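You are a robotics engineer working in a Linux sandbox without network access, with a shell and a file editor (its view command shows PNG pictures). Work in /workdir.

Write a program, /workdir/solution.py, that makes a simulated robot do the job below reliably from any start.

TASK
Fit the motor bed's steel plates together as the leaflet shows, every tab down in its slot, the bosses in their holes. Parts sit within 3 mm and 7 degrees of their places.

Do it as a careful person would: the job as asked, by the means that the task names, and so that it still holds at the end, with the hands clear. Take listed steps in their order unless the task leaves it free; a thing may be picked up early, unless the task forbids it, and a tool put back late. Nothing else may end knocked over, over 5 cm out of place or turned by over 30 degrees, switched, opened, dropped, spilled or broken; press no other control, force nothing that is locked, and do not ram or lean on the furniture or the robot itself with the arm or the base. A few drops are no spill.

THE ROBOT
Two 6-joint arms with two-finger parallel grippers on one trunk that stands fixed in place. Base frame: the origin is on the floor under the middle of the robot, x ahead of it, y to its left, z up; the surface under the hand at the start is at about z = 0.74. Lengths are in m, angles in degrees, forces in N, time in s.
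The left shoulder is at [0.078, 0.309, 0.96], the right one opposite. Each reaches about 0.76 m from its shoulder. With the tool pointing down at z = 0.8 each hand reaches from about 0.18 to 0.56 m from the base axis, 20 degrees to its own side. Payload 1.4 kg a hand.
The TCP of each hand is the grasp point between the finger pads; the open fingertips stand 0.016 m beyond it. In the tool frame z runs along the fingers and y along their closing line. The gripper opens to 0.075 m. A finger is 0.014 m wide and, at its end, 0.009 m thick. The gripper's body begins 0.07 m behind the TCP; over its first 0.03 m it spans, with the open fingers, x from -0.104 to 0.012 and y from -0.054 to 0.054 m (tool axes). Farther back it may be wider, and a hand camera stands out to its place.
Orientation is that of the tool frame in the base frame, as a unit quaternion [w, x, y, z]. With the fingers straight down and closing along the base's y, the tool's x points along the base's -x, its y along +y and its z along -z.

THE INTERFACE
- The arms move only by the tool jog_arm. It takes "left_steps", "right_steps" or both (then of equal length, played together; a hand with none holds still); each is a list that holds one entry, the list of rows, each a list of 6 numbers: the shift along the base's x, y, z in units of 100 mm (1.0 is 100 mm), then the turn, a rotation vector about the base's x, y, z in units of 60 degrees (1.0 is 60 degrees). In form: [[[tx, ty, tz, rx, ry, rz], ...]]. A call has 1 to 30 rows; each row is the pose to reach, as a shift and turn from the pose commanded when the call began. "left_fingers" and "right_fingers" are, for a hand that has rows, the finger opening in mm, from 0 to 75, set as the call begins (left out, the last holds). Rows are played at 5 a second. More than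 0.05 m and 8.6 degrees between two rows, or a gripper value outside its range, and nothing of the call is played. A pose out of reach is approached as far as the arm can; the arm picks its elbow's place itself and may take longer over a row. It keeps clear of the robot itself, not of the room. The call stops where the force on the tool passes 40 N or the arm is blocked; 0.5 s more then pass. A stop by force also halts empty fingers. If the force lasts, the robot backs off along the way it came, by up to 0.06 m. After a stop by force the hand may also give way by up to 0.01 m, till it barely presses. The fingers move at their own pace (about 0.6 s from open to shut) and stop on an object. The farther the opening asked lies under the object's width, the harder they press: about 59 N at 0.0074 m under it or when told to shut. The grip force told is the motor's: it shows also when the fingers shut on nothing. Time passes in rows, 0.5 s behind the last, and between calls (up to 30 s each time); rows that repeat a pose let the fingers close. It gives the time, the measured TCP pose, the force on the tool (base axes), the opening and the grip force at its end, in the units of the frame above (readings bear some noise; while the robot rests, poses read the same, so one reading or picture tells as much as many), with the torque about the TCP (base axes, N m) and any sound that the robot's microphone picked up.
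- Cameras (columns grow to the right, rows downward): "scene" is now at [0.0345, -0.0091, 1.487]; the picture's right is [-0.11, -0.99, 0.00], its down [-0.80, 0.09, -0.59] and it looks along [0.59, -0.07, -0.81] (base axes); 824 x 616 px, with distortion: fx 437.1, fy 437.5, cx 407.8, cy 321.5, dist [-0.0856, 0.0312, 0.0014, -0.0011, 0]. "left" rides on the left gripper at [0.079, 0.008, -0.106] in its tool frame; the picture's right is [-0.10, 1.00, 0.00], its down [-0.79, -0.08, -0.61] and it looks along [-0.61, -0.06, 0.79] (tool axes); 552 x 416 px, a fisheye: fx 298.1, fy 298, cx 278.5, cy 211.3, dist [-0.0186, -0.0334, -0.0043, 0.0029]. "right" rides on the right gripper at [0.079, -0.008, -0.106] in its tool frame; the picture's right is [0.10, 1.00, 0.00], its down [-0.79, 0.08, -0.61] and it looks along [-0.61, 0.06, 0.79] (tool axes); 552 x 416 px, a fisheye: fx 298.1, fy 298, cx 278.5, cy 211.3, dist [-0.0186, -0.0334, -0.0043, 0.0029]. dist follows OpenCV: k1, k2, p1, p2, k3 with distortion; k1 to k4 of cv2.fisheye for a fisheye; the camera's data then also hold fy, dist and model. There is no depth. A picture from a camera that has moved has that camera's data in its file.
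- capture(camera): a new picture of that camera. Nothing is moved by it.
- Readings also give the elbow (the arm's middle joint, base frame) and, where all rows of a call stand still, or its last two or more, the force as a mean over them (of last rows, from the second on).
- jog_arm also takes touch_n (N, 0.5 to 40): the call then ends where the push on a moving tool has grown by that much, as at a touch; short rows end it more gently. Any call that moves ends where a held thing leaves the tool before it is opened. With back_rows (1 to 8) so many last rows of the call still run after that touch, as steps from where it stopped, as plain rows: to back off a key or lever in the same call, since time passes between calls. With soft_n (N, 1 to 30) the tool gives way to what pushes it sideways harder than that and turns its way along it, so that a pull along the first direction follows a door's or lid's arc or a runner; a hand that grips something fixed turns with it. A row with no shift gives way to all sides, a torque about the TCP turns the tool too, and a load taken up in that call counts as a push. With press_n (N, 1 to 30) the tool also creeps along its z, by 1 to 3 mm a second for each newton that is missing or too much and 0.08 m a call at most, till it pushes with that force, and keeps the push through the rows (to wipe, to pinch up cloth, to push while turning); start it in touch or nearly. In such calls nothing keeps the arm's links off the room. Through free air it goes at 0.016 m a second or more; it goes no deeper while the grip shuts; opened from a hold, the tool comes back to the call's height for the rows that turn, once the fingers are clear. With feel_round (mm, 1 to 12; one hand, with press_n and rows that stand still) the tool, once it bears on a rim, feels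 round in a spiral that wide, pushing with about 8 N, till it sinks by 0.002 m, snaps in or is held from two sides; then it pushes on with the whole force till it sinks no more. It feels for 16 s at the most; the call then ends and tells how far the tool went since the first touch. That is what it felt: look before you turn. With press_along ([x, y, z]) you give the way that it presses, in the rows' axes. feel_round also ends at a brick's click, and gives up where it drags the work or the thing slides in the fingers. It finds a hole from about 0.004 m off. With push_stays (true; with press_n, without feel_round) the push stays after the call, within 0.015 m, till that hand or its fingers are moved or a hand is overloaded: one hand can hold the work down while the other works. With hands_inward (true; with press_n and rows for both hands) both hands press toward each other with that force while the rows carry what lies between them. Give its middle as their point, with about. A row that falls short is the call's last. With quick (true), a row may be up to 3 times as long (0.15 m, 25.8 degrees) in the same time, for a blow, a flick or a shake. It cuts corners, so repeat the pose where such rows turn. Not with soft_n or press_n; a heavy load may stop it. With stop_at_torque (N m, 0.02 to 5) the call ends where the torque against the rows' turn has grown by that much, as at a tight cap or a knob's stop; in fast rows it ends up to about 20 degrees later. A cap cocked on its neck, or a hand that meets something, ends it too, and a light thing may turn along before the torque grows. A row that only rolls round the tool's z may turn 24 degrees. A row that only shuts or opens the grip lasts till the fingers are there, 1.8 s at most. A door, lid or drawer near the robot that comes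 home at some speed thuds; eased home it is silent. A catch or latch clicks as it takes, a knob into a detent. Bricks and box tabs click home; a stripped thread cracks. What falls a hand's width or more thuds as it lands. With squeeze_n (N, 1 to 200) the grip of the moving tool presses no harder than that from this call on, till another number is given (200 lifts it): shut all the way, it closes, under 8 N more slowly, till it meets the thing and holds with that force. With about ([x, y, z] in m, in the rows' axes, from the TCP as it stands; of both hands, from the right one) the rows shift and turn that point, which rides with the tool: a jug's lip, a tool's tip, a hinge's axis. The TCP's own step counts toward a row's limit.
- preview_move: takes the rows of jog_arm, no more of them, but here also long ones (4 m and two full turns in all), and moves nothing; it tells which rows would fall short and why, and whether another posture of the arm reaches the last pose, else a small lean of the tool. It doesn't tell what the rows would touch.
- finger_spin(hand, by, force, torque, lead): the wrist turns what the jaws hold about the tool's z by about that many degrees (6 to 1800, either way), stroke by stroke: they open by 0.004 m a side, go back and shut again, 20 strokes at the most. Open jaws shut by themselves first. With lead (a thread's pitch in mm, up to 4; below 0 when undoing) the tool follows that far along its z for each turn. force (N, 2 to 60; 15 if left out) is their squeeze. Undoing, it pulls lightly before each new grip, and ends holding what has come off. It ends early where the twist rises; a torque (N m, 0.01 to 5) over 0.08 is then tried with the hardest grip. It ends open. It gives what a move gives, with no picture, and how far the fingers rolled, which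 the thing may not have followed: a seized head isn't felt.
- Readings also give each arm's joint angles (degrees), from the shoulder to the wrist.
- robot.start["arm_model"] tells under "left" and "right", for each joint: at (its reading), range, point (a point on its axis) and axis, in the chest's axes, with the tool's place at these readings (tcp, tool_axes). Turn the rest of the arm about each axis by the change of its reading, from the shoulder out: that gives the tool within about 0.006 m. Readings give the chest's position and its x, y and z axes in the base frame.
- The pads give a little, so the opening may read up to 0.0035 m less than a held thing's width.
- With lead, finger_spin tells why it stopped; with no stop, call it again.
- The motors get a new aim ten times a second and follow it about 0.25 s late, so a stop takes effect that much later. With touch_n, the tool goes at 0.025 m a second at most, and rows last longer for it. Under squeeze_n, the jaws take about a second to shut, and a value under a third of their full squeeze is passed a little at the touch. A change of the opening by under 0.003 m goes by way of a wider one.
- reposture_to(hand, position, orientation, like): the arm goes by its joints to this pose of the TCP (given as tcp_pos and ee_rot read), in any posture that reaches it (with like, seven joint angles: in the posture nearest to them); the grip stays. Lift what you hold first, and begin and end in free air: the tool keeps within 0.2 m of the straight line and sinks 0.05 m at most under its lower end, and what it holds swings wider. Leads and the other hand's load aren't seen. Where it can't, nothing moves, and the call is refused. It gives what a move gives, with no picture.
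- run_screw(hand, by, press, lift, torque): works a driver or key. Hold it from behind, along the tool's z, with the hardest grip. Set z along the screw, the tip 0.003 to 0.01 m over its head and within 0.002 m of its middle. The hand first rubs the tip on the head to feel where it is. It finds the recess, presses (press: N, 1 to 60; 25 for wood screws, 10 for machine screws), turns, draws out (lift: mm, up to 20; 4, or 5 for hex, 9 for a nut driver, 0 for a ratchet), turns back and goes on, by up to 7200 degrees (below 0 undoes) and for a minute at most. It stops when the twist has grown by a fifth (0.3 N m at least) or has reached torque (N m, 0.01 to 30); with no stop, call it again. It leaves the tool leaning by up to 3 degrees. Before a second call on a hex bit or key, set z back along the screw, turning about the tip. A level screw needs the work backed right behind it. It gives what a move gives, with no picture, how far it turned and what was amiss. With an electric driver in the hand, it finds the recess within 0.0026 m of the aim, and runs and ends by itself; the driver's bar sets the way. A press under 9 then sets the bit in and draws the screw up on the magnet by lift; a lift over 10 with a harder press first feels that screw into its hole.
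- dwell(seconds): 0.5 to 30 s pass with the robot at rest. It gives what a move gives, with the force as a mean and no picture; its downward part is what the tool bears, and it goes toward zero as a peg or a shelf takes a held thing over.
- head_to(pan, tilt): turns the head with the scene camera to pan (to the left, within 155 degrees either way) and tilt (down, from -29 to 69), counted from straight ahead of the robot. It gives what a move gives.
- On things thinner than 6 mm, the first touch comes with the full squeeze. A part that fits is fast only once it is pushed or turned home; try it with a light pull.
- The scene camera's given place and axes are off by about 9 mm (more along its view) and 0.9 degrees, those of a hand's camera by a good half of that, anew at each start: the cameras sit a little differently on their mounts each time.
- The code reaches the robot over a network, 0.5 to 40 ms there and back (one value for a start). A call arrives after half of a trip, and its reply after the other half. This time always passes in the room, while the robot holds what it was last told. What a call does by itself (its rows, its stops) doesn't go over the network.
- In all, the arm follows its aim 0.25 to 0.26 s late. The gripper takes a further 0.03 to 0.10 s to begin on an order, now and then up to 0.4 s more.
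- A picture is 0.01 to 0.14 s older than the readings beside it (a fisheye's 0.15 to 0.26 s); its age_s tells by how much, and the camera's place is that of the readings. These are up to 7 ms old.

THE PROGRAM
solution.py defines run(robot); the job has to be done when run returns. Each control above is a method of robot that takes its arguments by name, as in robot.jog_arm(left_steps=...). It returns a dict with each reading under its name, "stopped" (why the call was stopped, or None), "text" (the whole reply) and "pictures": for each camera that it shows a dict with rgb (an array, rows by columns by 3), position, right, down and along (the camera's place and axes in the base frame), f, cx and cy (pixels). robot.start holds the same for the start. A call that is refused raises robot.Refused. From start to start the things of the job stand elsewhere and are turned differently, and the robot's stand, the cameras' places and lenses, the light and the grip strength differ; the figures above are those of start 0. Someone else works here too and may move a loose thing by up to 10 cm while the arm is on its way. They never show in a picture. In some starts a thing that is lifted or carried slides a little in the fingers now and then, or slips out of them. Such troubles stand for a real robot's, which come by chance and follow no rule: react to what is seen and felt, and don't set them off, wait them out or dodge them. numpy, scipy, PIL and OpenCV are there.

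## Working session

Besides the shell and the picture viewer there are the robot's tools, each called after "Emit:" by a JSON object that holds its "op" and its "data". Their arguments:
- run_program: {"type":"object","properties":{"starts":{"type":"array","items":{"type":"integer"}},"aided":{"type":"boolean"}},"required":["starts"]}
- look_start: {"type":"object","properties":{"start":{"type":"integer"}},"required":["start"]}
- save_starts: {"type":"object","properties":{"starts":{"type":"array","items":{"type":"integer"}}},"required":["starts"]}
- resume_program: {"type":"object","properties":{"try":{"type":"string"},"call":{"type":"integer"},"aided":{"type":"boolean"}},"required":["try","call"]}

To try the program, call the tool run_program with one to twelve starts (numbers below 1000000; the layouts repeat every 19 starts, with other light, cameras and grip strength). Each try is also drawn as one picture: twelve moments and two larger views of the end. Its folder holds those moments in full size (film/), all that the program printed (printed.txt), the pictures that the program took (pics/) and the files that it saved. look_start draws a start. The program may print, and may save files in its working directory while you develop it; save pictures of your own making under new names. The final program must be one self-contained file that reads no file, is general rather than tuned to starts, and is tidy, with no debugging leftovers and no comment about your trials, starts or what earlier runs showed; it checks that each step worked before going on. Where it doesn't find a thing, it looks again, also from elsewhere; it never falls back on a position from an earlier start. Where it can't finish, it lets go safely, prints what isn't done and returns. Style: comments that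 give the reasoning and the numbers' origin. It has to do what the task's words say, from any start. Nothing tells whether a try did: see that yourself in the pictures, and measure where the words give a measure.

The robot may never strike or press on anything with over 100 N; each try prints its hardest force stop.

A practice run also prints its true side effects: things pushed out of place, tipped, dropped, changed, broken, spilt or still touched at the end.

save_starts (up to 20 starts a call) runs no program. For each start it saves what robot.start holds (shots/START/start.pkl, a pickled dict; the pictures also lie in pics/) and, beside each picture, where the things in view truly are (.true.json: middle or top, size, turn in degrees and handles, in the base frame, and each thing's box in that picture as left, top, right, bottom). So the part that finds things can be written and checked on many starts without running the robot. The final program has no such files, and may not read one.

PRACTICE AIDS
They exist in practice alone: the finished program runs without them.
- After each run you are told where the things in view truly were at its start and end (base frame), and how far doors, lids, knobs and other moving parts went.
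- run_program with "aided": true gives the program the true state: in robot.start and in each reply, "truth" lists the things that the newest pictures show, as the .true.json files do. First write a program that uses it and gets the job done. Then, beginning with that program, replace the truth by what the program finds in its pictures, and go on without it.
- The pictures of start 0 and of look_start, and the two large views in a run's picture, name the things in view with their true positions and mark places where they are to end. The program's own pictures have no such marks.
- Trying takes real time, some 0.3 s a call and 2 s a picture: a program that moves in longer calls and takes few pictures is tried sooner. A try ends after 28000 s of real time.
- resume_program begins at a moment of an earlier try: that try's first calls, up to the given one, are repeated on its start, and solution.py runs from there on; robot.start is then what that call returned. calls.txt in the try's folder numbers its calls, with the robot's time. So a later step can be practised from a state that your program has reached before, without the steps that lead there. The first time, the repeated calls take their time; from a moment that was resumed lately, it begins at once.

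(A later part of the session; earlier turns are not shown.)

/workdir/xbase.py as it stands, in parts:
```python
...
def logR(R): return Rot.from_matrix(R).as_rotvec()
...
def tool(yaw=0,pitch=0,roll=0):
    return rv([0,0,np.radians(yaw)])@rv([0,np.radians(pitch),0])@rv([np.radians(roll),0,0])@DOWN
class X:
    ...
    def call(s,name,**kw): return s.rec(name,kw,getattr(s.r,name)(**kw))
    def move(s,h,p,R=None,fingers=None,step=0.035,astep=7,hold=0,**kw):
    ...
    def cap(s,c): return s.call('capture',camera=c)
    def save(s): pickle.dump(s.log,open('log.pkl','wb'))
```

View /workdir/v/a.png

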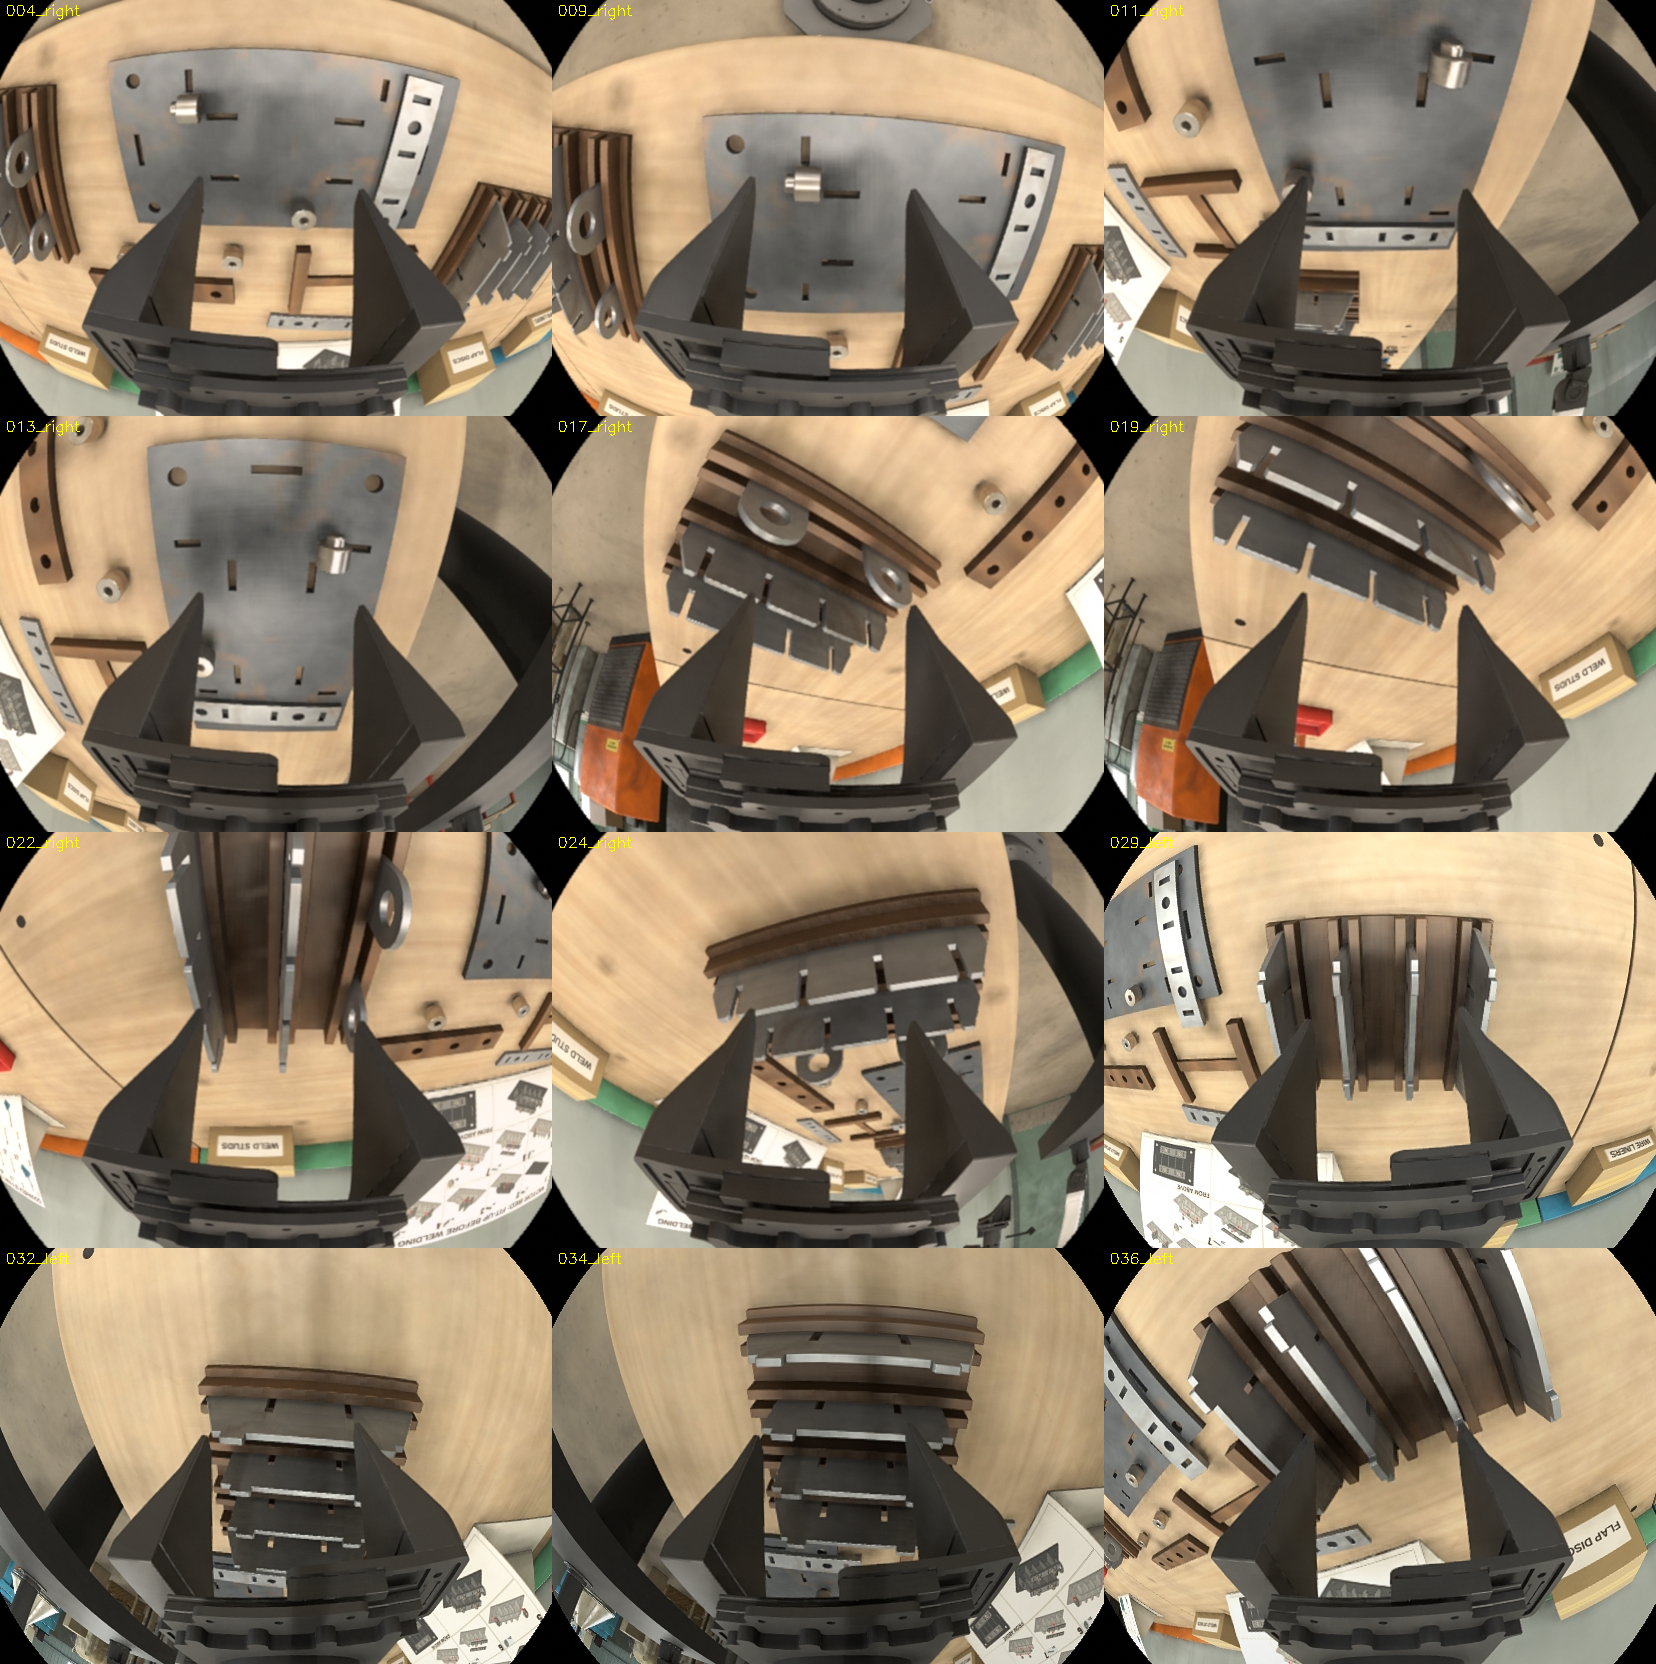

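```bash
cd /workdir; python3 -c "
import json,numpy as np,pickle
sizes=set()
for s in range(19):
    T={}
    for c in ['scene','left','right']:
        d=json.load(open(f'shots/{s}/pics/000_{c}.true.json'))
        for t in d['things']: T[(t['name'],tuple(t['centre']))]=t
    R=sorted([t for t in T.values() if 'rib' in t['name'] or 'eye' in t['name']],key=lambda t:-t['centre'][1])
    for t in T.values(): sizes.add((t['name'],tuple(t['size'])))
    print(s,' '.join('%s(%.3f,%.3f,%d,%d)'%(t['name'][:2],t['centre'][0],t['centre'][1],t['yaw'],t['tilt']) for t in R))
print(sizes)
np.set_printoptions(precision=4,suppress=True)
from scipy.spatial.transform import Rotation as Rot
for s in range(0,19,3):
  d=pickle.load(open(f'shots/{s}/start.pkl','rb'))
  for h in ('left','right'):
    m=d['arm_model'][h]
    P=np.array(m['point']);A=np.array(m['axis']);q=np.radians(m['at']);t=np.array(m['tcp']);X=np.array(m['tool_axes'])
    q0=np.radians([0,0,0,90,90,90,0])
    for j in range(7):
        if j==2: continue
        R=Rot.from_rotvec(A[j]*(q0[j]-q[j])).as_matrix()
        P[j+1:]=(P[j+1:]-P[j])@R.T+P[j];A[j+1:]=A[j+1:]@R.T;t=R@(t-P[j])+P[j];X=X@R.T
    if s==0: print(P,A,X)
    print(s,h,t,X[2],d[h+'_tcp_pos']-np.array(m['tcp'])-d['chest position'])
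  for c,p in d['pictures'].items():
    if c!='scene':
        q=d[c+'_ee_rot'];R=Rot.from_quat([*q[1:],q[0]]).as_matrix()
        print('   ',c,p['f'],p['cx'],p['cy'],p['dist'],R.T@(p['position']-d[c+'_tcp_pos']),R.T@p['along'],R.T@p['right'])
    else: print('   ',c,p['f'],p['position'],p['rgb'].shape)
"

```

```text
0 sl(0.540,0.349,-3,0) sq(0.537,0.297,-3,0) sq(0.534,0.245,-3,0) sl(0.531,0.193,-3,0) li(0.407,-0.278,-11,0) li(0.505,-0.298,-11,0) lo(0.445,-0.342,-11,0) lo(0.434,-0.396,-11,0)
1 sl(0.431,0.349,5,0) sq(0.435,0.298,5,0) sq(0.440,0.246,5,0) sl(0.444,0.194,5,0) li(0.419,-0.255,-1,0) li(0.519,-0.256,-1,0) lo(0.469,-0.311,-1,0) lo(0.468,-0.366,-1,0)
2 sl(0.516,0.468,-10,0) sq(0.507,0.417,-10,0) sq(0.498,0.366,-10,0) sl(0.488,0.315,-10,0) li(0.489,-0.210,7,0) li(0.389,-0.222,7,0) lo(0.446,-0.271,7,0) lo(0.452,-0.325,7,0)
3 sl(0.335,0.376,-3,0) sq(0.332,0.324,-3,0) sq(0.329,0.272,-3,0) sl(0.326,0.221,-3,0) li(0.389,-0.233,3,0) li(0.289,-0.239,3,0) lo(0.342,-0.291,3,0) lo(0.345,-0.346,3,0)
4 sl(0.414,0.411,12,0) sq(0.424,0.360,12,0) sq(0.435,0.309,12,0) sl(0.445,0.258,12,0) li(0.390,-0.183,-5,0) li(0.490,-0.191,-5,0) lo(0.435,-0.242,-5,0) lo(0.431,-0.297,-5,0)
5 sl(0.496,0.374,-4,0) sq(0.492,0.322,-4,0) sq(0.488,0.270,-4,0) sl(0.483,0.218,-4,0) li(0.464,-0.218,-5,0) li(0.564,-0.226,-5,0) lo(0.510,-0.277,-5,0) lo(0.505,-0.332,-5,0)
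6 sl(0.412,0.335,6,0) sq(0.418,0.283,6,0) sq(0.423,0.232,6,0) sl(0.429,0.180,6,0) li(0.484,-0.274,1,0) li(0.384,-0.276,1,0) lo(0.435,-0.330,1,0) lo(0.436,-0.385,1,0)
7 sl(0.447,0.372,1,0) sq(0.448,0.320,1,0) sq(0.450,0.268,1,0) sl(0.451,0.216,1,0) li(0.431,-0.265,-2,0) li(0.531,-0.268,-2,0) lo(0.480,-0.321,-2,0) lo(0.478,-0.376,-2,0)
8 sl(0.391,0.424,0,0) sq(0.392,0.372,0,0) sq(0.392,0.320,0,0) sl(0.392,0.268,0,0) li(0.430,-0.211,14,0) li(0.333,-0.235,14,0) lo(0.395,-0.276,14,0) lo(0.408,-0.329,14,0)
9 sl(0.457,0.398,24,0) sq(0.478,0.351,24,0) sq(0.499,0.303,24,0) sl(0.520,0.255,24,0) li(0.405,-0.193,-3,0) li(0.505,-0.198,-3,0) lo(0.452,-0.251,-3,0) lo(0.450,-0.306,-3,0)
10 sl(0.357,0.431,-7,0) sq(0.351,0.380,-7,0) sq(0.345,0.328,-7,0) sl(0.338,0.276,-7,0) li(0.392,-0.226,9,0) li(0.293,-0.241,9,0) lo(0.351,-0.288,9,0) lo(0.359,-0.342,9,0)
11 sl(0.477,0.306,0,0) sq(0.476,0.254,0,0) sq(0.476,0.202,0,0) sl(0.476,0.150,0,0) li(0.378,-0.349,-5,0) li(0.478,-0.358,-5,0) lo(0.423,-0.408,-5,0) lo(0.418,-0.463,-5,0)
12 sl(0.418,0.362,-29,0) sq(0.393,0.317,-29,0) sq(0.367,0.272,-29,0) sl(0.342,0.226,-29,0) li(0.291,-0.255,-9,0) li(0.390,-0.271,-9,0) lo(0.332,-0.317,-9,0) lo(0.323,-0.372,-9,0)
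13 sl(0.520,0.336,-3,0) sq(0.517,0.284,-3,0) sq(0.514,0.232,-3,0) sl(0.511,0.180,-3,0) li(0.444,-0.294,-6,0) li(0.543,-0.305,-6,0) lo(0.488,-0.354,-6,0) lo(0.482,-0.409,-6,0)
14 sl(0.448,0.462,7,0) sq(0.455,0.410,7,0) sq(0.461,0.359,7,0) sl(0.467,0.307,7,0) li(0.427,-0.186,8,0) li(0.328,-0.200,8,0) lo(0.385,-0.247,8,0) lo(0.393,-0.302,8,0)
15 sl(0.383,0.423,8,0) sq(0.391,0.372,8,0) sq(0.398,0.320,8,0) sl(0.406,0.269,8,0) li(0.296,-0.189,-11,0) li(0.395,-0.207,-11,0) lo(0.335,-0.252,-11,0) lo(0.325,-0.306,-11,0)
16 sl(0.444,0.399,37,0) sq(0.475,0.358,37,0) sq(0.506,0.316,37,0) sl(0.538,0.275,37,0) li(0.536,-0.190,2,0) li(0.436,-0.194,2,0) lo(0.488,-0.247,2,0) lo(0.490,-0.302,2,0)
17 sl(0.455,0.428,23,0) sq(0.476,0.380,23,0) sq(0.496,0.332,23,0) sl(0.516,0.284,23,0) li(0.450,-0.220,0,0) li(0.550,-0.220,0,0) lo(0.500,-0.275,0,0) lo(0.500,-0.330,0,0)
18 sl(0.447,0.345,-17,0) sq(0.432,0.295,-17,0) sq(0.417,0.246,-17,0) sl(0.402,0.196,-17,0) li(0.407,-0.271,0,0) li(0.507,-0.272,0,0) lo(0.456,-0.327,0,0) lo(0.456,-0.382,0,0)
{('sole plate', (0.29, 0.164, 0.008)), ('long rib', (0.2, 0.005, 0.063)), ('sloped end rib', (0.156, 0.005, 0.07)), ('lifting eye', (0.048, 0.005, 0.063)), ('long plate stand', (0.15, 0.22, 0.026)), ('short plate stand', (0.196, 0.17, 0.026)), ('top rail', (0.186, 0.034, 0.007)), ('square middle rib', (0.124, 0.005, 0.062)), ('round boss', (0.022, 0.021, 0.023))}
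[[ 0.06    0.3    -0.0409]
 [ 0.08    0.3     0.    ]
 [ 0.08    0.3     0.    ]
 [ 0.08    0.2999  0.264 ]
 [ 0.325   0.3     0.324 ]
 [ 0.3645  0.3     0.25  ]
 [ 0.325   0.3     0.2147]] [[ 0.      0.     -1.    ]
 [ 0.      1.      0.    ]
 [ 0.      0.      0.    ]
 [ 0.      1.      0.    ]
 [ 0.      1.      0.    ]
 [ 1.     -0.      0.0001]
 [-0.0001 -0.0001  1.    ]] [[-1.     -0.     -0.0001]
 [-0.      1.      0.0001]
 [ 0.0001  0.0001 -1.    ]]
0 left [0.281  0.3    0.0837] [ 0.0001  0.0001 -1.    ] [ 0.0003 -0.0003  0.0002]
[[ 0.06   -0.3    -0.0409]
 [ 0.08   -0.2999  0.    ]
 [ 0.08   -0.2999  0.    ]
 [ 0.08   -0.3     0.264 ]
 [ 0.325  -0.3     0.324 ]
 [ 0.3645 -0.3     0.25  ]
 [ 0.325  -0.3     0.2147]] [[ 0.      0.      1.    ]
 [ 0.0001  1.      0.    ]
 [ 0.      0.      0.    ]
 [ 0.0001  1.     -0.    ]
 [ 0.0001  1.     -0.    ]
 [-1.      0.0001  0.0001]
 [-0.     -0.     -1.    ]] [[-1.      0.0002  0.    ]
 [ 0.0002  1.     -0.    ]
 [-0.     -0.     -1.    ]]
0 right [ 0.281  -0.3     0.0837] [-0. -0. -1.] [ 0.0002 -0.0001  0.    ]
    scene 437.1 [ 0.0345 -0.0091  1.487 ] (616, 824, 3)
    right 298.1 278.5 211.3 [-0.0186 -0.0334 -0.0043  0.0029] [ 0.0795 -0.008  -0.1071] [-0.6084  0.0585  0.7915] [ 0.0957  0.9954 -0.    ]
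    left 298.1 278.5 211.3 [-0.0186 -0.0334 -0.0043  0.0029] [ 0.0783  0.0079 -0.106 ] [-0.6078 -0.0604  0.7918] [-0.0982  0.9951  0.0005]
3 left [0.2811 0.3    0.0837] [ 0.0002  0.0001 -1.    ] [-0.     -0.     -0.0001]
3 right [ 0.281  -0.3     0.0837] [ 0.0001 -0.0001 -1.    ] [-0.0002 -0.      0.0002]
    scene 359.8 [ 0.0227 -0.0034  1.4747] (616, 824, 3)
    right 298.1 278.5 211.3 [-0.0186 -0.0334 -0.0043  0.0029] [ 0.0794 -0.0079 -0.1069] [-0.6091  0.0596  0.7908] [ 0.0969  0.9953 -0.0004]
    left 298.1 278.5 211.3 [-0.0186 -0.0334 -0.0043  0.0029] [ 0.08    0.0064 -0.1062] [-0.6096 -0.0588  0.7905] [-0.0966  0.9953 -0.0004]
6 left [0.281  0.3    0.0837] [-0.     -0.0001 -1.    ] [ 0.0003 -0.0001 -0.0002]
6 right [ 0.281  -0.3     0.0837] [-0.0001  0.0001 -1.    ] [ 0.0001  0.     -0.0002]
    scene 380.9 [ 0.0297 -0.0047  1.4812] (616, 824, 3)
    right 298.1 278.5 211.3 [-0.0186 -0.0334 -0.0043  0.0029] [ 0.0795 -0.0079 -0.1073] [-0.6077  0.0595  0.7918] [0.0982 0.9952 0.0006]
    left 298.1 278.5 211.3 [-0.0186 -0.0334 -0.0043  0.0029] [ 0.0783  0.0074 -0.1065] [-0.609  -0.0595  0.7909] [-0.0971  0.9953  0.0001]
9 left [0.281  0.2999 0.0837] [-0. -0. -1.] [ 0.0003 -0.0001  0.    ]
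9 right [ 0.281  -0.3     0.0837] [ 0.  0. -1.] [-0.0001 -0.0001 -0.0001]
    scene 442.8 [0.0301 0.0042 1.4816] (616, 824, 3)
    right 298.1 278.5 211.3 [-0.0186 -0.0334 -0.0043  0.0029] [ 0.0793 -0.0078 -0.1069] [-0.6083  0.0611  0.7914] [ 0.0964  0.9954 -0.0027]
    left 298.1 278.5 211.3 [-0.0186 -0.0334 -0.0043  0.0029] [ 0.0801  0.0065 -0.1059] [-0.6097 -0.0591  0.7904] [-0.0994  0.995  -0.0025]
12 left [0.281  0.3    0.0837] [ 0.  0. -1.] [0.0001 0.     0.    ]
12 right [ 0.281  -0.3     0.0837] [ 0.0001 -0.     -1.    ] [-0.     -0.0001  0.0002]
    scene 380.7 [ 0.0234 -0.0016  1.4752] (616, 824, 3)
    right 298.1 278.5 211.3 [-0.0186 -0.0334 -0.0043  0.0029] [ 0.0795 -0.0081 -0.107 ] [-0.6078  0.0616  0.7916] [ 0.099   0.995  -0.0013]
    left 298.1 278.5 211.3 [-0.0186 -0.0334 -0.0043  0.0029] [ 0.0782  0.0077 -0.1065] [-0.6089 -0.0582  0.7911] [-0.0963  0.9954 -0.0009]
15 left [0.281  0.3    0.0837] [ 0.  0. -1.] [ 0.0001 -0.      0.0001]
15 right [ 0.281  -0.3001  0.0836] [-0.0001 -0.0001 -1.    ] [-0.0001  0.0001  0.0001]
    scene 466.3 [0.0224 0.0078 1.4747] (616, 824, 3)
    right 298.1 278.5 211.3 [-0.0186 -0.0334 -0.0043  0.0029] [ 0.0796 -0.0079 -0.107 ] [-0.6103  0.0599  0.7898] [ 0.0972  0.9953 -0.0005]
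    left 298.1 278.5 211.3 [-0.0186 -0.0334 -0.0043  0.0029] [ 0.0808  0.0079 -0.106 ] [-0.6105 -0.0593  0.7898] [-0.0961  0.9954  0.0004]
18 left [0.281  0.3    0.0837] [-0.      0.0001 -1.    ] [ 0.0001 -0.0002 -0.0001]
18 right [ 0.281  -0.3     0.0837] [-0. -0. -1.] [ 0.     -0.0002 -0.0001]
    scene 390.6 [ 0.0269 -0.0082  1.4788] (616, 824, 3)
    right 298.1 278.5 211.3 [-0.0186 -0.0334 -0.0043  0.0029] [ 0.0795 -0.0077 -0.1072] [-0.6088  0.0592  0.7911] [0.0969 0.9953 0.0001]
    left 298.1 278.5 211.3 [-0.0186 -0.0334 -0.0043  0.0029] [ 0.0791  0.0091 -0.1063] [-0.6099 -0.0594  0.7902] [-0.0964  0.9953  0.0004]
```

```bash
cd /workdir; cat > xkin.py <<'EOF'
class Kin:
    J=[0,1,3,4,5,6]
    def __init__(s,m,chest):
        s.q0=np.radians(m['at'])[s.J]; s.P=np.array(m['point'])[s.J]+chest; s.A=np.array(m['axis'])[s.J]
        s.A/=np.linalg.norm(s.A,axis=1)[:,None]
        s.t=np.array(m['tcp'])+chest; s.X=Rot.from_matrix(np.array(m['tool_axes']).T).as_matrix()
        s.lim=np.radians(m['range'])[s.J]
    def fk(s,q,jac=False):
        R=np.eye(3);p=np.zeros(3);ax=[];pt=[]
        for j in range(6):
            ax.append(R@s.A[j]);pt.append(R@s.P[j]+p)
            r=cv2.Rodrigues(s.A[j]*(q[j]-s.q0[j]))[0]
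            p=p+R@(s.P[j]-r@s.P[j]);R=R@r
        t=R@s.t+p
        if not jac: return t,R@s.X
        ax=np.array(ax);return t,R@s.X,np.vstack([np.cross(ax,t-np.array(pt)).T,ax.T])
    def ik(s,p,R,q):
        q=np.array(q)
        for i in range(60):
            t,X,J=s.fk(q,True)
            e=np.r_[p-t,logR(R@X.T)]
            if np.abs(e).max()<1e-7:break
            d=np.linalg.solve(J.T@J+1e-6*np.eye(6),J.T@e)
            q+=d*min(1,0.3/np.abs(d).max())
        return q
class Y(X):
    def __init__(s,robot):
        super().__init__(robot)
        s.k={h:Kin(robot.start['arm_model'][h],np.array([0,0,0.96])) for h in('left','right')}
    def q(s,h): return np.radians(s.last[h+'_joint angles'])[Kin.J]
    def poses(s,h,poses,fingers=None,**kw):
        p0,R0=s.cmd[h]
        rows=[[float(x) for x in (*((p-p0)*10),*(np.degrees(logR(R@R0.T))/60))] for p,R in poses]
        a={h+'_steps':[rows]}
        if fingers is not None:a[h+'_fingers']=fingers
        r=s.call('jog_arm',**a,**kw); s.cmd[h]=poses[-1]
        return r
EOF
cat > e2.py <<'EOF'
def run(robot):
    x=Y(robot); out=[]
    try:
        h='right'
        x.move(h,[0.40,-0.035,0.86],tool(0),hold=3)
        q0=x.k[h].ik(*x.cmd[h],x.q(h))
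        for j in range(6):
            for i,a in enumerate(list(np.arange(0.25,2.01,.25))+list(np.arange(1.75,-2.01,-.25))+list(np.arange(-1.75,0.01,.25))):
                q=q0.copy();q[j]+=np.radians(a)
                r=x.poses(h,[x.k[h].fk(q)]*2)
                pic=x.cap(h)['pictures'][h] if i in(7,15,23,31) else None
                out.append((j,a,q,r,pic))
        x.move(h,[0.425,-0.035,0.80],tool(0),fingers=0,hold=3)
        r=x.move(h,[0.425,-0.035,0.74],tool(0),touch_n=6); print(r['text'][:1500])
        for i in range(2):
            r=x.call('jog_arm',right_steps=[[[0]*6]*3]);print(r['right_tcp_pos'],r['right_ft_force'])
        r=x.call('jog_arm',right_steps=[[[0,0,0.3,0,0,0]]*3]);print(r['right_tcp_pos'],r['right_ft_force'])
        r=x.call('jog_arm',right_steps=[[[0,0,-0.2,0,0,0]]*3]);print(r['right_tcp_pos'],r['right_ft_force'])
        for i in range(14):
            r=x.call('jog_arm',right_steps=[[[0,0,-0.03,0,0,0]]*3]);print(r['right_tcp_pos'],r['right_ft_force'],r['right_ee_rot'],r['stopped'])
        r=x.call('jog_arm',right_steps=[[[0,0,0.4,0,0,0]]*3]);print(r['right_tcp_pos'],r['right_ft_force'])
        r=x.call('jog_arm',right_steps=[[[0,0,0.0,0,0,0]]*10],press_n=5);print(r['text'])
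        r=x.call('jog_arm',right_steps=[[[0,0,0.4,0,0,0]]*3]);print(r['right_tcp_pos'],r['right_ft_force'])
    finally:
        x.save(); pickle.dump(out,open('out.pkl','wb'))
EOF
cat xbase.py xkin.py e2.py > solution.py
```

```text
(no output)
```

Emit:
{"op": "run_program", "data": {"starts": [0]}}

```text
start 0: the program ran to its end; ended at 213 s after 240 calls; force stops 0; side effects: none; picture: runs/004_start0/film.png
truly, at the start (base frame, m): square middle rib middle [0.537, 0.297, 0.779], turned -3.0 degrees; long rib middle [0.445, -0.342, 0.78], turned -11.0 degrees; sloped end rib middle [0.54, 0.349, 0.783], turned -3.0 degrees; lifting eye middle [0.407, -0.278, 0.78], turned -11.0 degrees; top rail middle [0.443, 0.068, 0.751], turned -2.0 degrees; square middle rib middle [0.534, 0.245, 0.779], turned -3.0 degrees; long rib middle [0.434, -0.396, 0.78], turned -11.0 degrees; sloped end rib middle [0.531, 0.193, 0.783], turned -3.0 degrees; lifting eye middle [0.505, -0.298, 0.78], turned -11.0 degrees; top rail middle [0.696, 0.051, 0.743], turned 83.0 degrees; round boss middle [0.386, -0.111, 0.758], turned 179.0 degrees; round boss middle [0.48, -0.016, 0.759], turned 86.0 degrees; round boss middle [0.546, -0.082, 0.751], turned 134.0 degrees; round boss middle [0.552, -0.205, 0.751], turned 1.0 degrees; long plate stand middle [0.445, -0.342, 0.753], turned -101.0 degrees; sole plate middle [0.425, -0.035, 0.744], turned -90.0 degrees
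truly, at the end (base frame, m): square middle rib middle [0.537, 0.297, 0.779], turned -3.0 degrees; long rib middle [0.445, -0.342, 0.78], turned -11.0 degrees; sloped end rib middle [0.54, 0.349, 0.783], turned -3.0 degrees; lifting eye middle [0.407, -0.278, 0.78], turned -11.0 degrees; top rail middle [0.443, 0.068, 0.751], turned -2.0 degrees; square middle rib middle [0.534, 0.245, 0.779], turned -3.0 degrees; long rib middle [0.434, -0.396, 0.78], turned -11.0 degrees; sloped end rib middle [0.531, 0.193, 0.783], turned -3.0 degrees; lifting eye middle [0.505, -0.298, 0.78], turned -11.0 degrees; top rail middle [0.696, 0.051, 0.743], turned 83.0 degrees; round boss middle [0.386, -0.111, 0.758], turned 179.0 degrees; round boss middle [0.48, -0.016, 0.759], turned 86.0 degrees; round boss middle [0.546, -0.082, 0.751], turned 134.0 degrees; round boss middle [0.552, -0.205, 0.751], turned 1.0 degrees; sole plate middle [0.425, -0.035, 0.744], turned -90.0 degrees; rail rest middle [0.595, 0.055, 0.747], turned -90.0 degrees
ool's z of: [80.0, -150.0]
chest position: [-0.0001, 0.0001, 0.9599]
chest axes: [[1.0, 0.0, 0.0], [0.0, 1.0, 0.0], [0.0, 0.0, 1.0]]
head pan, tilt: [-6.5, 53.7]
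stopped in row 2 (right hand): the force on the tool changed by as much as was asked; the commanded pose now lies on the row's line, as far along as the tool got
[0.4272, -0.0311, 0.7659] [0.3, -0.3, -0.2]
[0.4272, -0.0311, 0.7659] [-0.7, 1.0, -0.5]
[0.4229, -0.0346, 0.7835] [-0.7, -0.7, -1.2]
[0.4305, -0.0295, 0.781] [0.2, 1.0, 0.7]
[0.4303, -0.0294, 0.779] [0.5, -0.2, 0.7] [0.01, 0.0, 1.0, 0.009] None
[0.4297, -0.0296, 0.7767] [-0.3, -1.2, 0.9] [0.01, -0.001, 1.0, 0.009] None
[0.4299, -0.029, 0.7734] [0.3, 0.0, -0.1] [0.01, -0.001, 1.0, 0.009] None
[0.4298, -0.0296, 0.7702] [0.3, 1.2, 0.8] [0.01, -0.001, 1.0, 0.009] None
[0.4297, -0.0293, 0.7673] [-0.8, -0.9, 0.8] [0.009, -0.001, 1.0, 0.008] None
[0.4301, -0.0293, 0.7657] [-0.1, 0.7, 4.0] [0.01, -0.001, 1.0, 0.009] None
[0.4302, -0.0295, 0.7656] [-0.4, 0.2, 3.8] [0.01, 0.0, 1.0, 0.009] None
[0.43, -0.0291, 0.7654] [0.7, 0.1, 4.5] [0.01, -0.001, 1.0, 0.009] None
[0.43, -0.0291, 0.7653] [0.7, 0.9, 6.1] [0.01, -0.001, 1.0, 0.009] None
[0.4303, -0.029, 0.7649] [-0.1, -0.6, 6.3] [0.01, 0.0, 1.0, 0.009] None
[0.4301, -0.0287, 0.7648] [-1.7, -0.2, 7.9] [0.01, -0.001, 1.0, 0.009] None
[0.4303, -0.029, 0.7646] [0.5, 0.0, 9.2] [0.01, 0.0, 1.0, 0.009] None
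[0.4303, -0.029, 0.7645] [0.3, 0.1, 10.2] [0.01, 0.0, 1.0, 0.009] None
[0.4302, -0.0292, 0.7644] [-1.7, -1.6, 11.1] [0.01, 0.0, 1.0, 0.01] None
[0.4242, -0.0329, 0.7675] [-1.1, -1.5, -0.5]
time: 211.8
left_tcp_pos: [0.2819, 0.4301, 0.9534]
left_ee_rot: [-0.005, 0.0, 1.0, 0.004]
left_ft_force: [-0.2, 0.8, -0.1]
left_mean force: [0.22, 0.1, 0.01]
left_moment: [-0.02, -0.02, 0.01]
left_gripper_width: 0.0749
left_grip_force: 0.1
left_joint angles: [-25.7, 5.8, 0.0, 104.6, 69.8, 90.6, -25.8]
left_elbow: [0.1057, 0.319, 1.2219]
right_tcp_pos: [0.4292, -0.0291, 0.7651]
right_ee_rot: [0.007, -0.001, 1.0, 0.008]
right_ft_force: [-3.0, -1.5, 4.8]
right_mean force: [-2.04, -1.44, 2.93]
right_moment: [-0.02, -0.06, -0.02]
right_gripper_width: 0.0001
right_grip_force: 39.8
right_joint angles: [33.1, 60.9, 0.0, 61.9, 56.1, 89.7, 33.0]
right_elbow: [0.2725, -0.1616, 1.0854]
right joints allow a turn about the tool's z of: [80.0, -150.0]
chest position: [-0.0002, 0.0001, 0.9599]
chest axes: [[1.0, 0.0, 0.0001], [0.0, 1.0, 0.0], [-0.0001, 0.0, 1.0]]
head pan, tilt: [-6.5, 53.7]
[0.4218, -0.0351, 0.7764] [0.0, 0.7, -1.5]
```

```bash
cd /workdir; head -c 1500 runs/004_start0/printed.txt; cat > a2.py <<'EOF'
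exec(open('xbase.py').read());exec(open('xkin.py').read())
np.set_printoptions(precision=2,suppress=True,linewidth=200)
out=pickle.load(open('runs/004_start0/out.pkl','rb'))
for j in range(6):
    o=[t for t in out if t[0]==j]
    print('joint',j,' '.join('%.2f'%(np.array(t[3]['right_joint angles'])[Kin.J][j]-np.degrees(t[2][j])) for t in o))
    print('   others',np.array(o[-1][3]['right_joint angles'])[Kin.J]-np.degrees(o[-1][2]))
EOF
python3 a2.py
```

```text
right cmd [ 0.4   -0.035  0.86 ] err [-0.8 -2.4  1.2] [ 0.69 -0.34  0.23] F [-3.2, -2.7, 0.1] w 0.075 t 2.6 None
right cmd [ 0.425 -0.035  0.8  ] err [-3.3  1.   3.7] [0.   0.34 0.  ] F [-3.3, -2.5, 0.6] w 0.0001 t 184.8 None
right cmd [ 0.425 -0.035  0.74 ] err [ 2.2  3.9 25.9] [ 0.57 -0.46  0.11] F [0.2, -0.2, 1.4] w 0.0001 t 187.8 stopped in row 2 (right hand): the force on the tool changed by as much as was asked; the commanded pose now lies on the row's line, as far along as the tool got
time: 187.8
left_tcp_pos: [0.282, 0.4301, 0.9534]
left_ee_rot: [-0.004, 0.0, 1.0, 0.004]
left_ft_force: [-0.2, 0.1, 0.1]
left_moment: [0.01, -0.01, -0.03]
left_gripper_width: 0.0749
left_grip_force: 0.1
left_joint angles: [-25.7, 5.8, 0.0, 104.6, 69.8, 90.6, -25.8]
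left_elbow: [0.1057, 0.319, 1.2219]
right_tcp_pos: [0.4272, -0.0311, 0.7659]
right_ee_rot: [0.004, -0.001, 1.0, 0.005]
right_ft_force: [0.2, -0.2, 1.4]
right_moment: [-0.03, -0.01, -0.01]
right_gripper_width: 0.0001
right_grip_force: 39.7
right_joint angles: [33.1, 60.7, 0.0, 62.2, 56.4, 89.8, 33.0]
right_elbow: [0.2689, -0.1637, 1.0876]
right joints allow a turn about the tool's z of: [80.0, -150.0]
chest position: [-0.0001, 0.0001, 0.9599]
chest axes: [[1.0, 0.0, 0.0], [0.0, 1.0, 0.0], [0.0, 0.0, 1.0]]
head pan, tilt: [-6.5, 53.7]
stopped in row 2 (right hand): the force on the tool changed by as much as was asked; the commanded pose now lies on the row's line, as far along as the tool got
[0.4272, -0.0311, 0.7659] [0.3, -0.joint 0 -0.36 -0.41 -0.26 -0.31 -0.26 -0.31 -0.16 -0.21 0.04 0.09 0.24 0.49 0.44 0.19 0.34 0.29 0.34 0.29 0.24 0.29 0.24 0.19 0.34 0.19 0.04 -0.11 -0.16 -0.31 -0.36 -0.41 -0.36 -0.31
   others [-0.31 -0.31  0.43 -0.32 -0.1   0.  ]
joint 1 -0.46 -0.71 -0.76 -1.01 -0.96 -1.11 -0.46 -0.71 -0.46 -0.21 0.04 0.29 0.44 0.69 0.84 0.99 1.04 1.19 0.94 0.89 0.94 0.69 0.94 0.89 0.64 0.29 0.14 -0.11 -0.36 -0.51 -0.76 -0.91
   others [-0.21 -0.91  0.63 -0.32  0.    0.1 ]
joint 2 0.38 0.13 -0.12 0.03 -0.02 -0.27 -0.12 -0.07 0.08 0.33 0.28 0.53 -0.12 0.13 -0.02 -0.17 0.08 -0.07 -0.22 -0.07 -0.02 0.13 0.38 -0.17 -0.42 -0.07 0.08 -0.17 -0.12 -0.37 -0.32 -0.67
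   others [-0.11 -0.01 -0.67  0.38  0.    0.1 ]
joint 3 -0.07 -0.02 -0.27 -0.12 -0.37 0.08 -0.27 0.38 -0.07 0.18 0.53 -0.02 0.33 0.18 0.43 0.18 0.43 0.08 0.33 0.08 0.33 -0.12 0.23 0.48 0.23 -0.12 -0.47 -0.52 -0.67 -0.92 -0.37 -0.62
   others [-0.11 -0.11  0.53 -0.62  0.    0.1 ]
joint 4 -0.25 -0.40 -0.25 -0.50 -0.35 -0.20 -0.45 -0.30 -0.15 0.10 0.25 0.10 0.35 0.30 0.55 0.40 0.25 0.50 0.45 0.40 0.35 0.20 0.45 0.40 0.15 -0.10 -0.35 -0.10 -0.35 -0.20 -0.45 -0.30
   others [-0.01 -0.01  0.03 -0.02 -0.3   0.1 ]
joint 5 -0.15 -0.40 -0.45 -0.50 -0.65 -0.40 -0.55 -0.20 0.05 0.10 0.45 0.60 0.25 0.50 0.75 0.50 0.75 0.50 0.65 0.40 0.55 0.30 0.55 0.80 0.45 0.20 0.05 -0.20 -0.25 -0.50 -0.65 -0.20
   others [-0.01 -0.01 -0.07  0.28 -0.2  -0.2 ]
```

```bash
cd /workdir; cat > e3.py <<'EOF'
def run(robot):
    x=Y(robot)
    def pick(h,c,yaw,z):
        x.move(h,[c[0],c[1],0.88],tool(yaw),fingers=30,hold=2); x.cap(h)
        x.move(h,[c[0],c[1],z],tool(yaw),step=0.02,hold=2); x.cap(h)
        x.move(h,[c[0],c[1],z],tool(yaw),fingers=0,hold=5); x.cap(h)
        x.move(h,[c[0],c[1],0.90],tool(yaw),step=0.02,hold=2); x.cap(h)
    def lay(h,p,roll):
        x.move(h,[p[0],p[1],0.9],tool(0))
        x.move(h,[p[0],p[1],0.795],tool(0,0,roll),hold=2)
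        x.move(h,[p[0],p[1],0.795],tool(0,0,roll),fingers=60,hold=4)
        r=x.move(h,[p[0],p[1],0.86],tool(0),fingers=75,hold=2); r=x.cap(h)
        print([(t['name'],t['centre'],t['yaw'],t['tilt']) for t in r['truth'] if t['tilt']>30])
    try:
        x.move('left',[0.35,0.3,0.95],tool(-90,-20))
        for c,yaw,z,p in [([0.445,-0.342],-11,0.808,[0.42,-0.56]),([0.407,-0.278],-11,0.808,[0.60,-0.48])]:
            pick('right',c,yaw,z)
            x.move('right',[0.42,-0.05,0.93],tool(0,0,20),hold=2)
            for pl,R in [([0.42,0.05,0.93],tool(-90,-45)),([0.47,0.03,0.93],tool(-90,-55)),([0.37,0.03,0.93],tool(-90,-55))]:
                x.move('left',pl,R,hold=2); x.cap('left')
            x.move('left',[0.35,0.3,0.95],tool(-90,-20))
            x.move('right',[0.42,-0.3,0.93],tool(0))
            lay('right',p,25)
            x.move('right',[0.42,-0.3,0.93],tool(0))
        x.move('right',[0.35,-0.3,0.95],tool(90,-20))
        x.move('left',[0.45,0.3,0.95],tool(0))
        for c,yaw,z,p in [([0.531,0.193],-3,0.808,[0.40,0.5]),([0.534,0.245],-3,0.808,[0.58,0.5])]:
            pick('left',c,yaw,z)
            x.move('left',[0.42,0.05,0.93],tool(0,0,-20),hold=2)
            for pl,R in [([0.42,-0.05,0.93],tool(90,-45)),([0.46,-0.03,0.93],tool(90,-55)),([0.38,-0.03,0.93],tool(90,-55))]:
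                x.move('right',pl,R,hold=2); x.cap('right')
            x.move('right',[0.35,-0.3,0.95],tool(90,-20))
            x.move('left',[0.42,0.3,0.93],tool(0))
            lay('left',p,-25)
            x.move('left',[0.42,0.3,0.93],tool(0))
        # lying boss and rail, close
        x.move('right',[0.386,-0.111,0.85],tool(0),fingers=75)
        for p,R in [([0.41,-0.111,0.79],tool(0)),([0.386,-0.09,0.79],tool(90)),([0.546,-0.082,0.785],tool(0,-30)),([0.60,-0.16,0.81],tool(0)),([0.60,0.03,0.81],tool(20)),([0.443,0.075,0.80],tool(90))]:
            x.move('right',p,R,hold=2); x.cap('right')
    finally:
        x.save()
EOF
cat xbase.py xkin.py e3.py > solution.py
```

```text
(no output)
```

Emit:
{"op": "run_program", "data": {"starts": [0], "aided": true}}

```text
start 0: the program ran to its end; ended at 142 s after 108 calls; force stops 0; side effects: none; picture: runs/005_start0/film.png
truly, at the start (base frame, m): square middle rib middle [0.537, 0.297, 0.779], turned -3.0 degrees; long rib middle [0.445, -0.342, 0.78], turned -11.0 degrees; sloped end rib middle [0.54, 0.349, 0.783], turned -3.0 degrees; lifting eye middle [0.407, -0.278, 0.78], turned -11.0 degrees; top rail middle [0.443, 0.068, 0.751], turned -2.0 degrees; square middle rib middle [0.534, 0.245, 0.779], turned -3.0 degrees; long rib middle [0.434, -0.396, 0.78], turned -11.0 degrees; sloped end rib middle [0.531, 0.193, 0.783], turned -3.0 degrees; lifting eye middle [0.505, -0.298, 0.78], turned -11.0 degrees; top rail middle [0.696, 0.051, 0.743], turned 83.0 degrees; round boss middle [0.386, -0.111, 0.758], turned 179.0 degrees; round boss middle [0.48, -0.016, 0.759], turned 86.0 degrees; round boss middle [0.546, -0.082, 0.751], turned 134.0 degrees; round boss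 middle [0.552, -0.205, 0.751], turned 1.0 degrees; long plate stand middle [0.445, -0.342, 0.753], turned -101.0 degrees; sole plate middle [0.425, -0.035, 0.744], turned -90.0 degrees
truly, at the end (base frame, m): square middle rib middle [0.537, 0.295, 0.779], turned -3.0 degrees; long rib middle [0.428, -0.567, 0.742], turned 0.0 degrees; sloped end rib middle [0.54, 0.349, 0.783], turned -3.0 degrees; top rail middle [0.443, 0.068, 0.751], turned -2.0 degrees; square middle rib middle [0.534, 0.242, 0.779], turned -3.0 degrees; sloped end rib middle [0.531, 0.193, 0.783], turned -3.0 degrees; top rail middle [0.696, 0.051, 0.743], turned 83.0 degrees; round boss middle [0.386, -0.111, 0.758], turned 179.0 degrees; round boss middle [0.48, -0.016, 0.759], turned 86.0 degrees; round boss middle [0.546, -0.082, 0.751], turned 134.0 degrees; round boss middle [0.552, -0.205, 0.751], turned 1.0 degrees; sole plate middle [0.425, -0.035, 0.744], turned -90.0 degrees; short plate stand middle [0.536, 0.271, 0.753], turned -93.0 degrees; rail rest middle [0.595, 0.055, 0.747], turned -90.0 degrees; boss block middle [0.615, -0.185, 0.746], turned -90.0 degrees; long plate stand middle [0.445, -0.341, 0.753], turned -101.0 degrees
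29.7  16.3] [-0.36 -0.56  0.94] F [0.1, 0.2, 3.4] w 0.03 t 99.5 None
left cmd [0.534 0.245 0.808] err [-24.1  29.9  12.1] [-0.26 -1.02  0.82] F [-1.4, -0.8, 0.7] w 0.0 t 101.4 None
left cmd [0.534 0.245 0.9  ] err [21.9 26.5  7.1] [ -0.89 -12.15   0.81] F [-9.4, 0.5, -4.8] w 0.0 t 103.4 None
left cmd [0.42 0.05 0.93] err [-18.9  27.6   8.3] [ 0.08 -1.25  0.8 ] F [3.5, -1.0, 1.3] w 0.0 t 105.8 None
right cmd [ 0.42 -0.05  0.93] err [-120.6  115.3   50.5] [-0.57 -6.21 -6.  ] F [-0.6, -1.2, -1.6] w 0.0748 t 108.3 None
right cmd [ 0.46 -0.03  0.93] err [-123.4  118.8   55. ] [-0.31 -5.29 -6.69] F [-0.9, -1.4, 0.5] w 0.0748 t 109.7 None
right cmd [ 0.38 -0.03  0.93] err [-118.6  121.    50.2] [-0.42 -4.68 -6.64] F [2.6, 1.7, 0.4] w 0.0748 t 111.3 None
right cmd [ 0.35 -0.3   0.95] err [-121.7  122.4   48.3] [ 0.58 -7.25 -2.76] F [-0.4, 1.0, -1.0] w 0.0748 t 113.5 None
left cmd [0.42 0.3  0.93] err [-23.9  25.7   4.1] [-0.69 -0.46  0.8 ] F [3.7, -0.1, 0.8] w 0.0 t 115.6 None
left cmd [0.58 0.5  0.9 ] err [-54.8 -49.4  24.8] [  2.87 -11.48   0.8 ] F [-5.6, -1.6, -3.1] w 0.0 t 117.3 None
left cmd [0.58  0.5   0.795] err [-38.2 -33.9  11.3] [  6.87 -14.58   1.11] F [-10.2, -4.8, -2.7] w 0.0 t 119.0 None
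left cmd [0.58  0.5   0.795] err [-51.2 -39.9  -7.5] [  5.08 -10.9    1.24] F [-0.5, -1.1, -3.8] w 0.0602 t 120.9 None
left cmd [0.58 0.5  0.86] err [-93.3 -58.2  14.5] [-0.46 -0.57  0.57] F [5.8, 2.4, -0.2] w 0.0751 t 122.7 None
[('long rib', [0.428, -0.567, 0.742], 0.0, 90), ('round boss', [0.386, -0.111, 0.758], 179.0, 90)]
left cmd [0.42 0.3  0.93] err [-90.2 -59.5  18.1] [-0.57 -1.15  0.69] F [2.4, -0.3, 1.5] w 0.0751 t 124.9 None
right cmd [ 0.386 -0.111  0.85 ] err [-119.6  117.2   54. ] [-8.26 -0.8   0.34] F [-1.6, -4.0, -2.4] w 0.0748 t 128.2 None
right cmd [ 0.41  -0.111  0.79 ] err [-121.1  122.5   58. ] [-7.8  -0.92  0.  ] F [-1.3, -0.1, 0.4] w 0.0748 t 129.5 None
right cmd [ 0.386 -0.09   0.79 ] err [-120.4  118.8   49.4] [-0.24 -8.35 -0.57] F [1.1, 2.5, 0.4] w 0.0748 t 133.1 None
right cmd [ 0.546 -0.082  0.785] err [-123.1  121.7   56.7] [-7.03 -0.44 -3.43] F [-2.7, -3.4, -0.1] w 0.0748 t 136.9 None
right cmd [ 0.6  -0.16  0.81] err [-137.1  143.2   51.1] [-8.15 -9.87 -0.8 ] F [-3.2, -1.6, -0.4] w 0.0748 t 138.3 None
right cmd [0.6  0.03 0.81] err [-136.3  -44.8   50.2] [ -6.19 -11.41 -20.6 ] F [0.2, 0.1, 0.9] w 0.0748 t 139.1 None
right cmd [0.443 0.075 0.8  ] err [-137.   -48.    40.8] [  7.02  -9.79 -20.72] F [1.3, 1.9, -0.2] w 0.0748 t 142.1 None
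```

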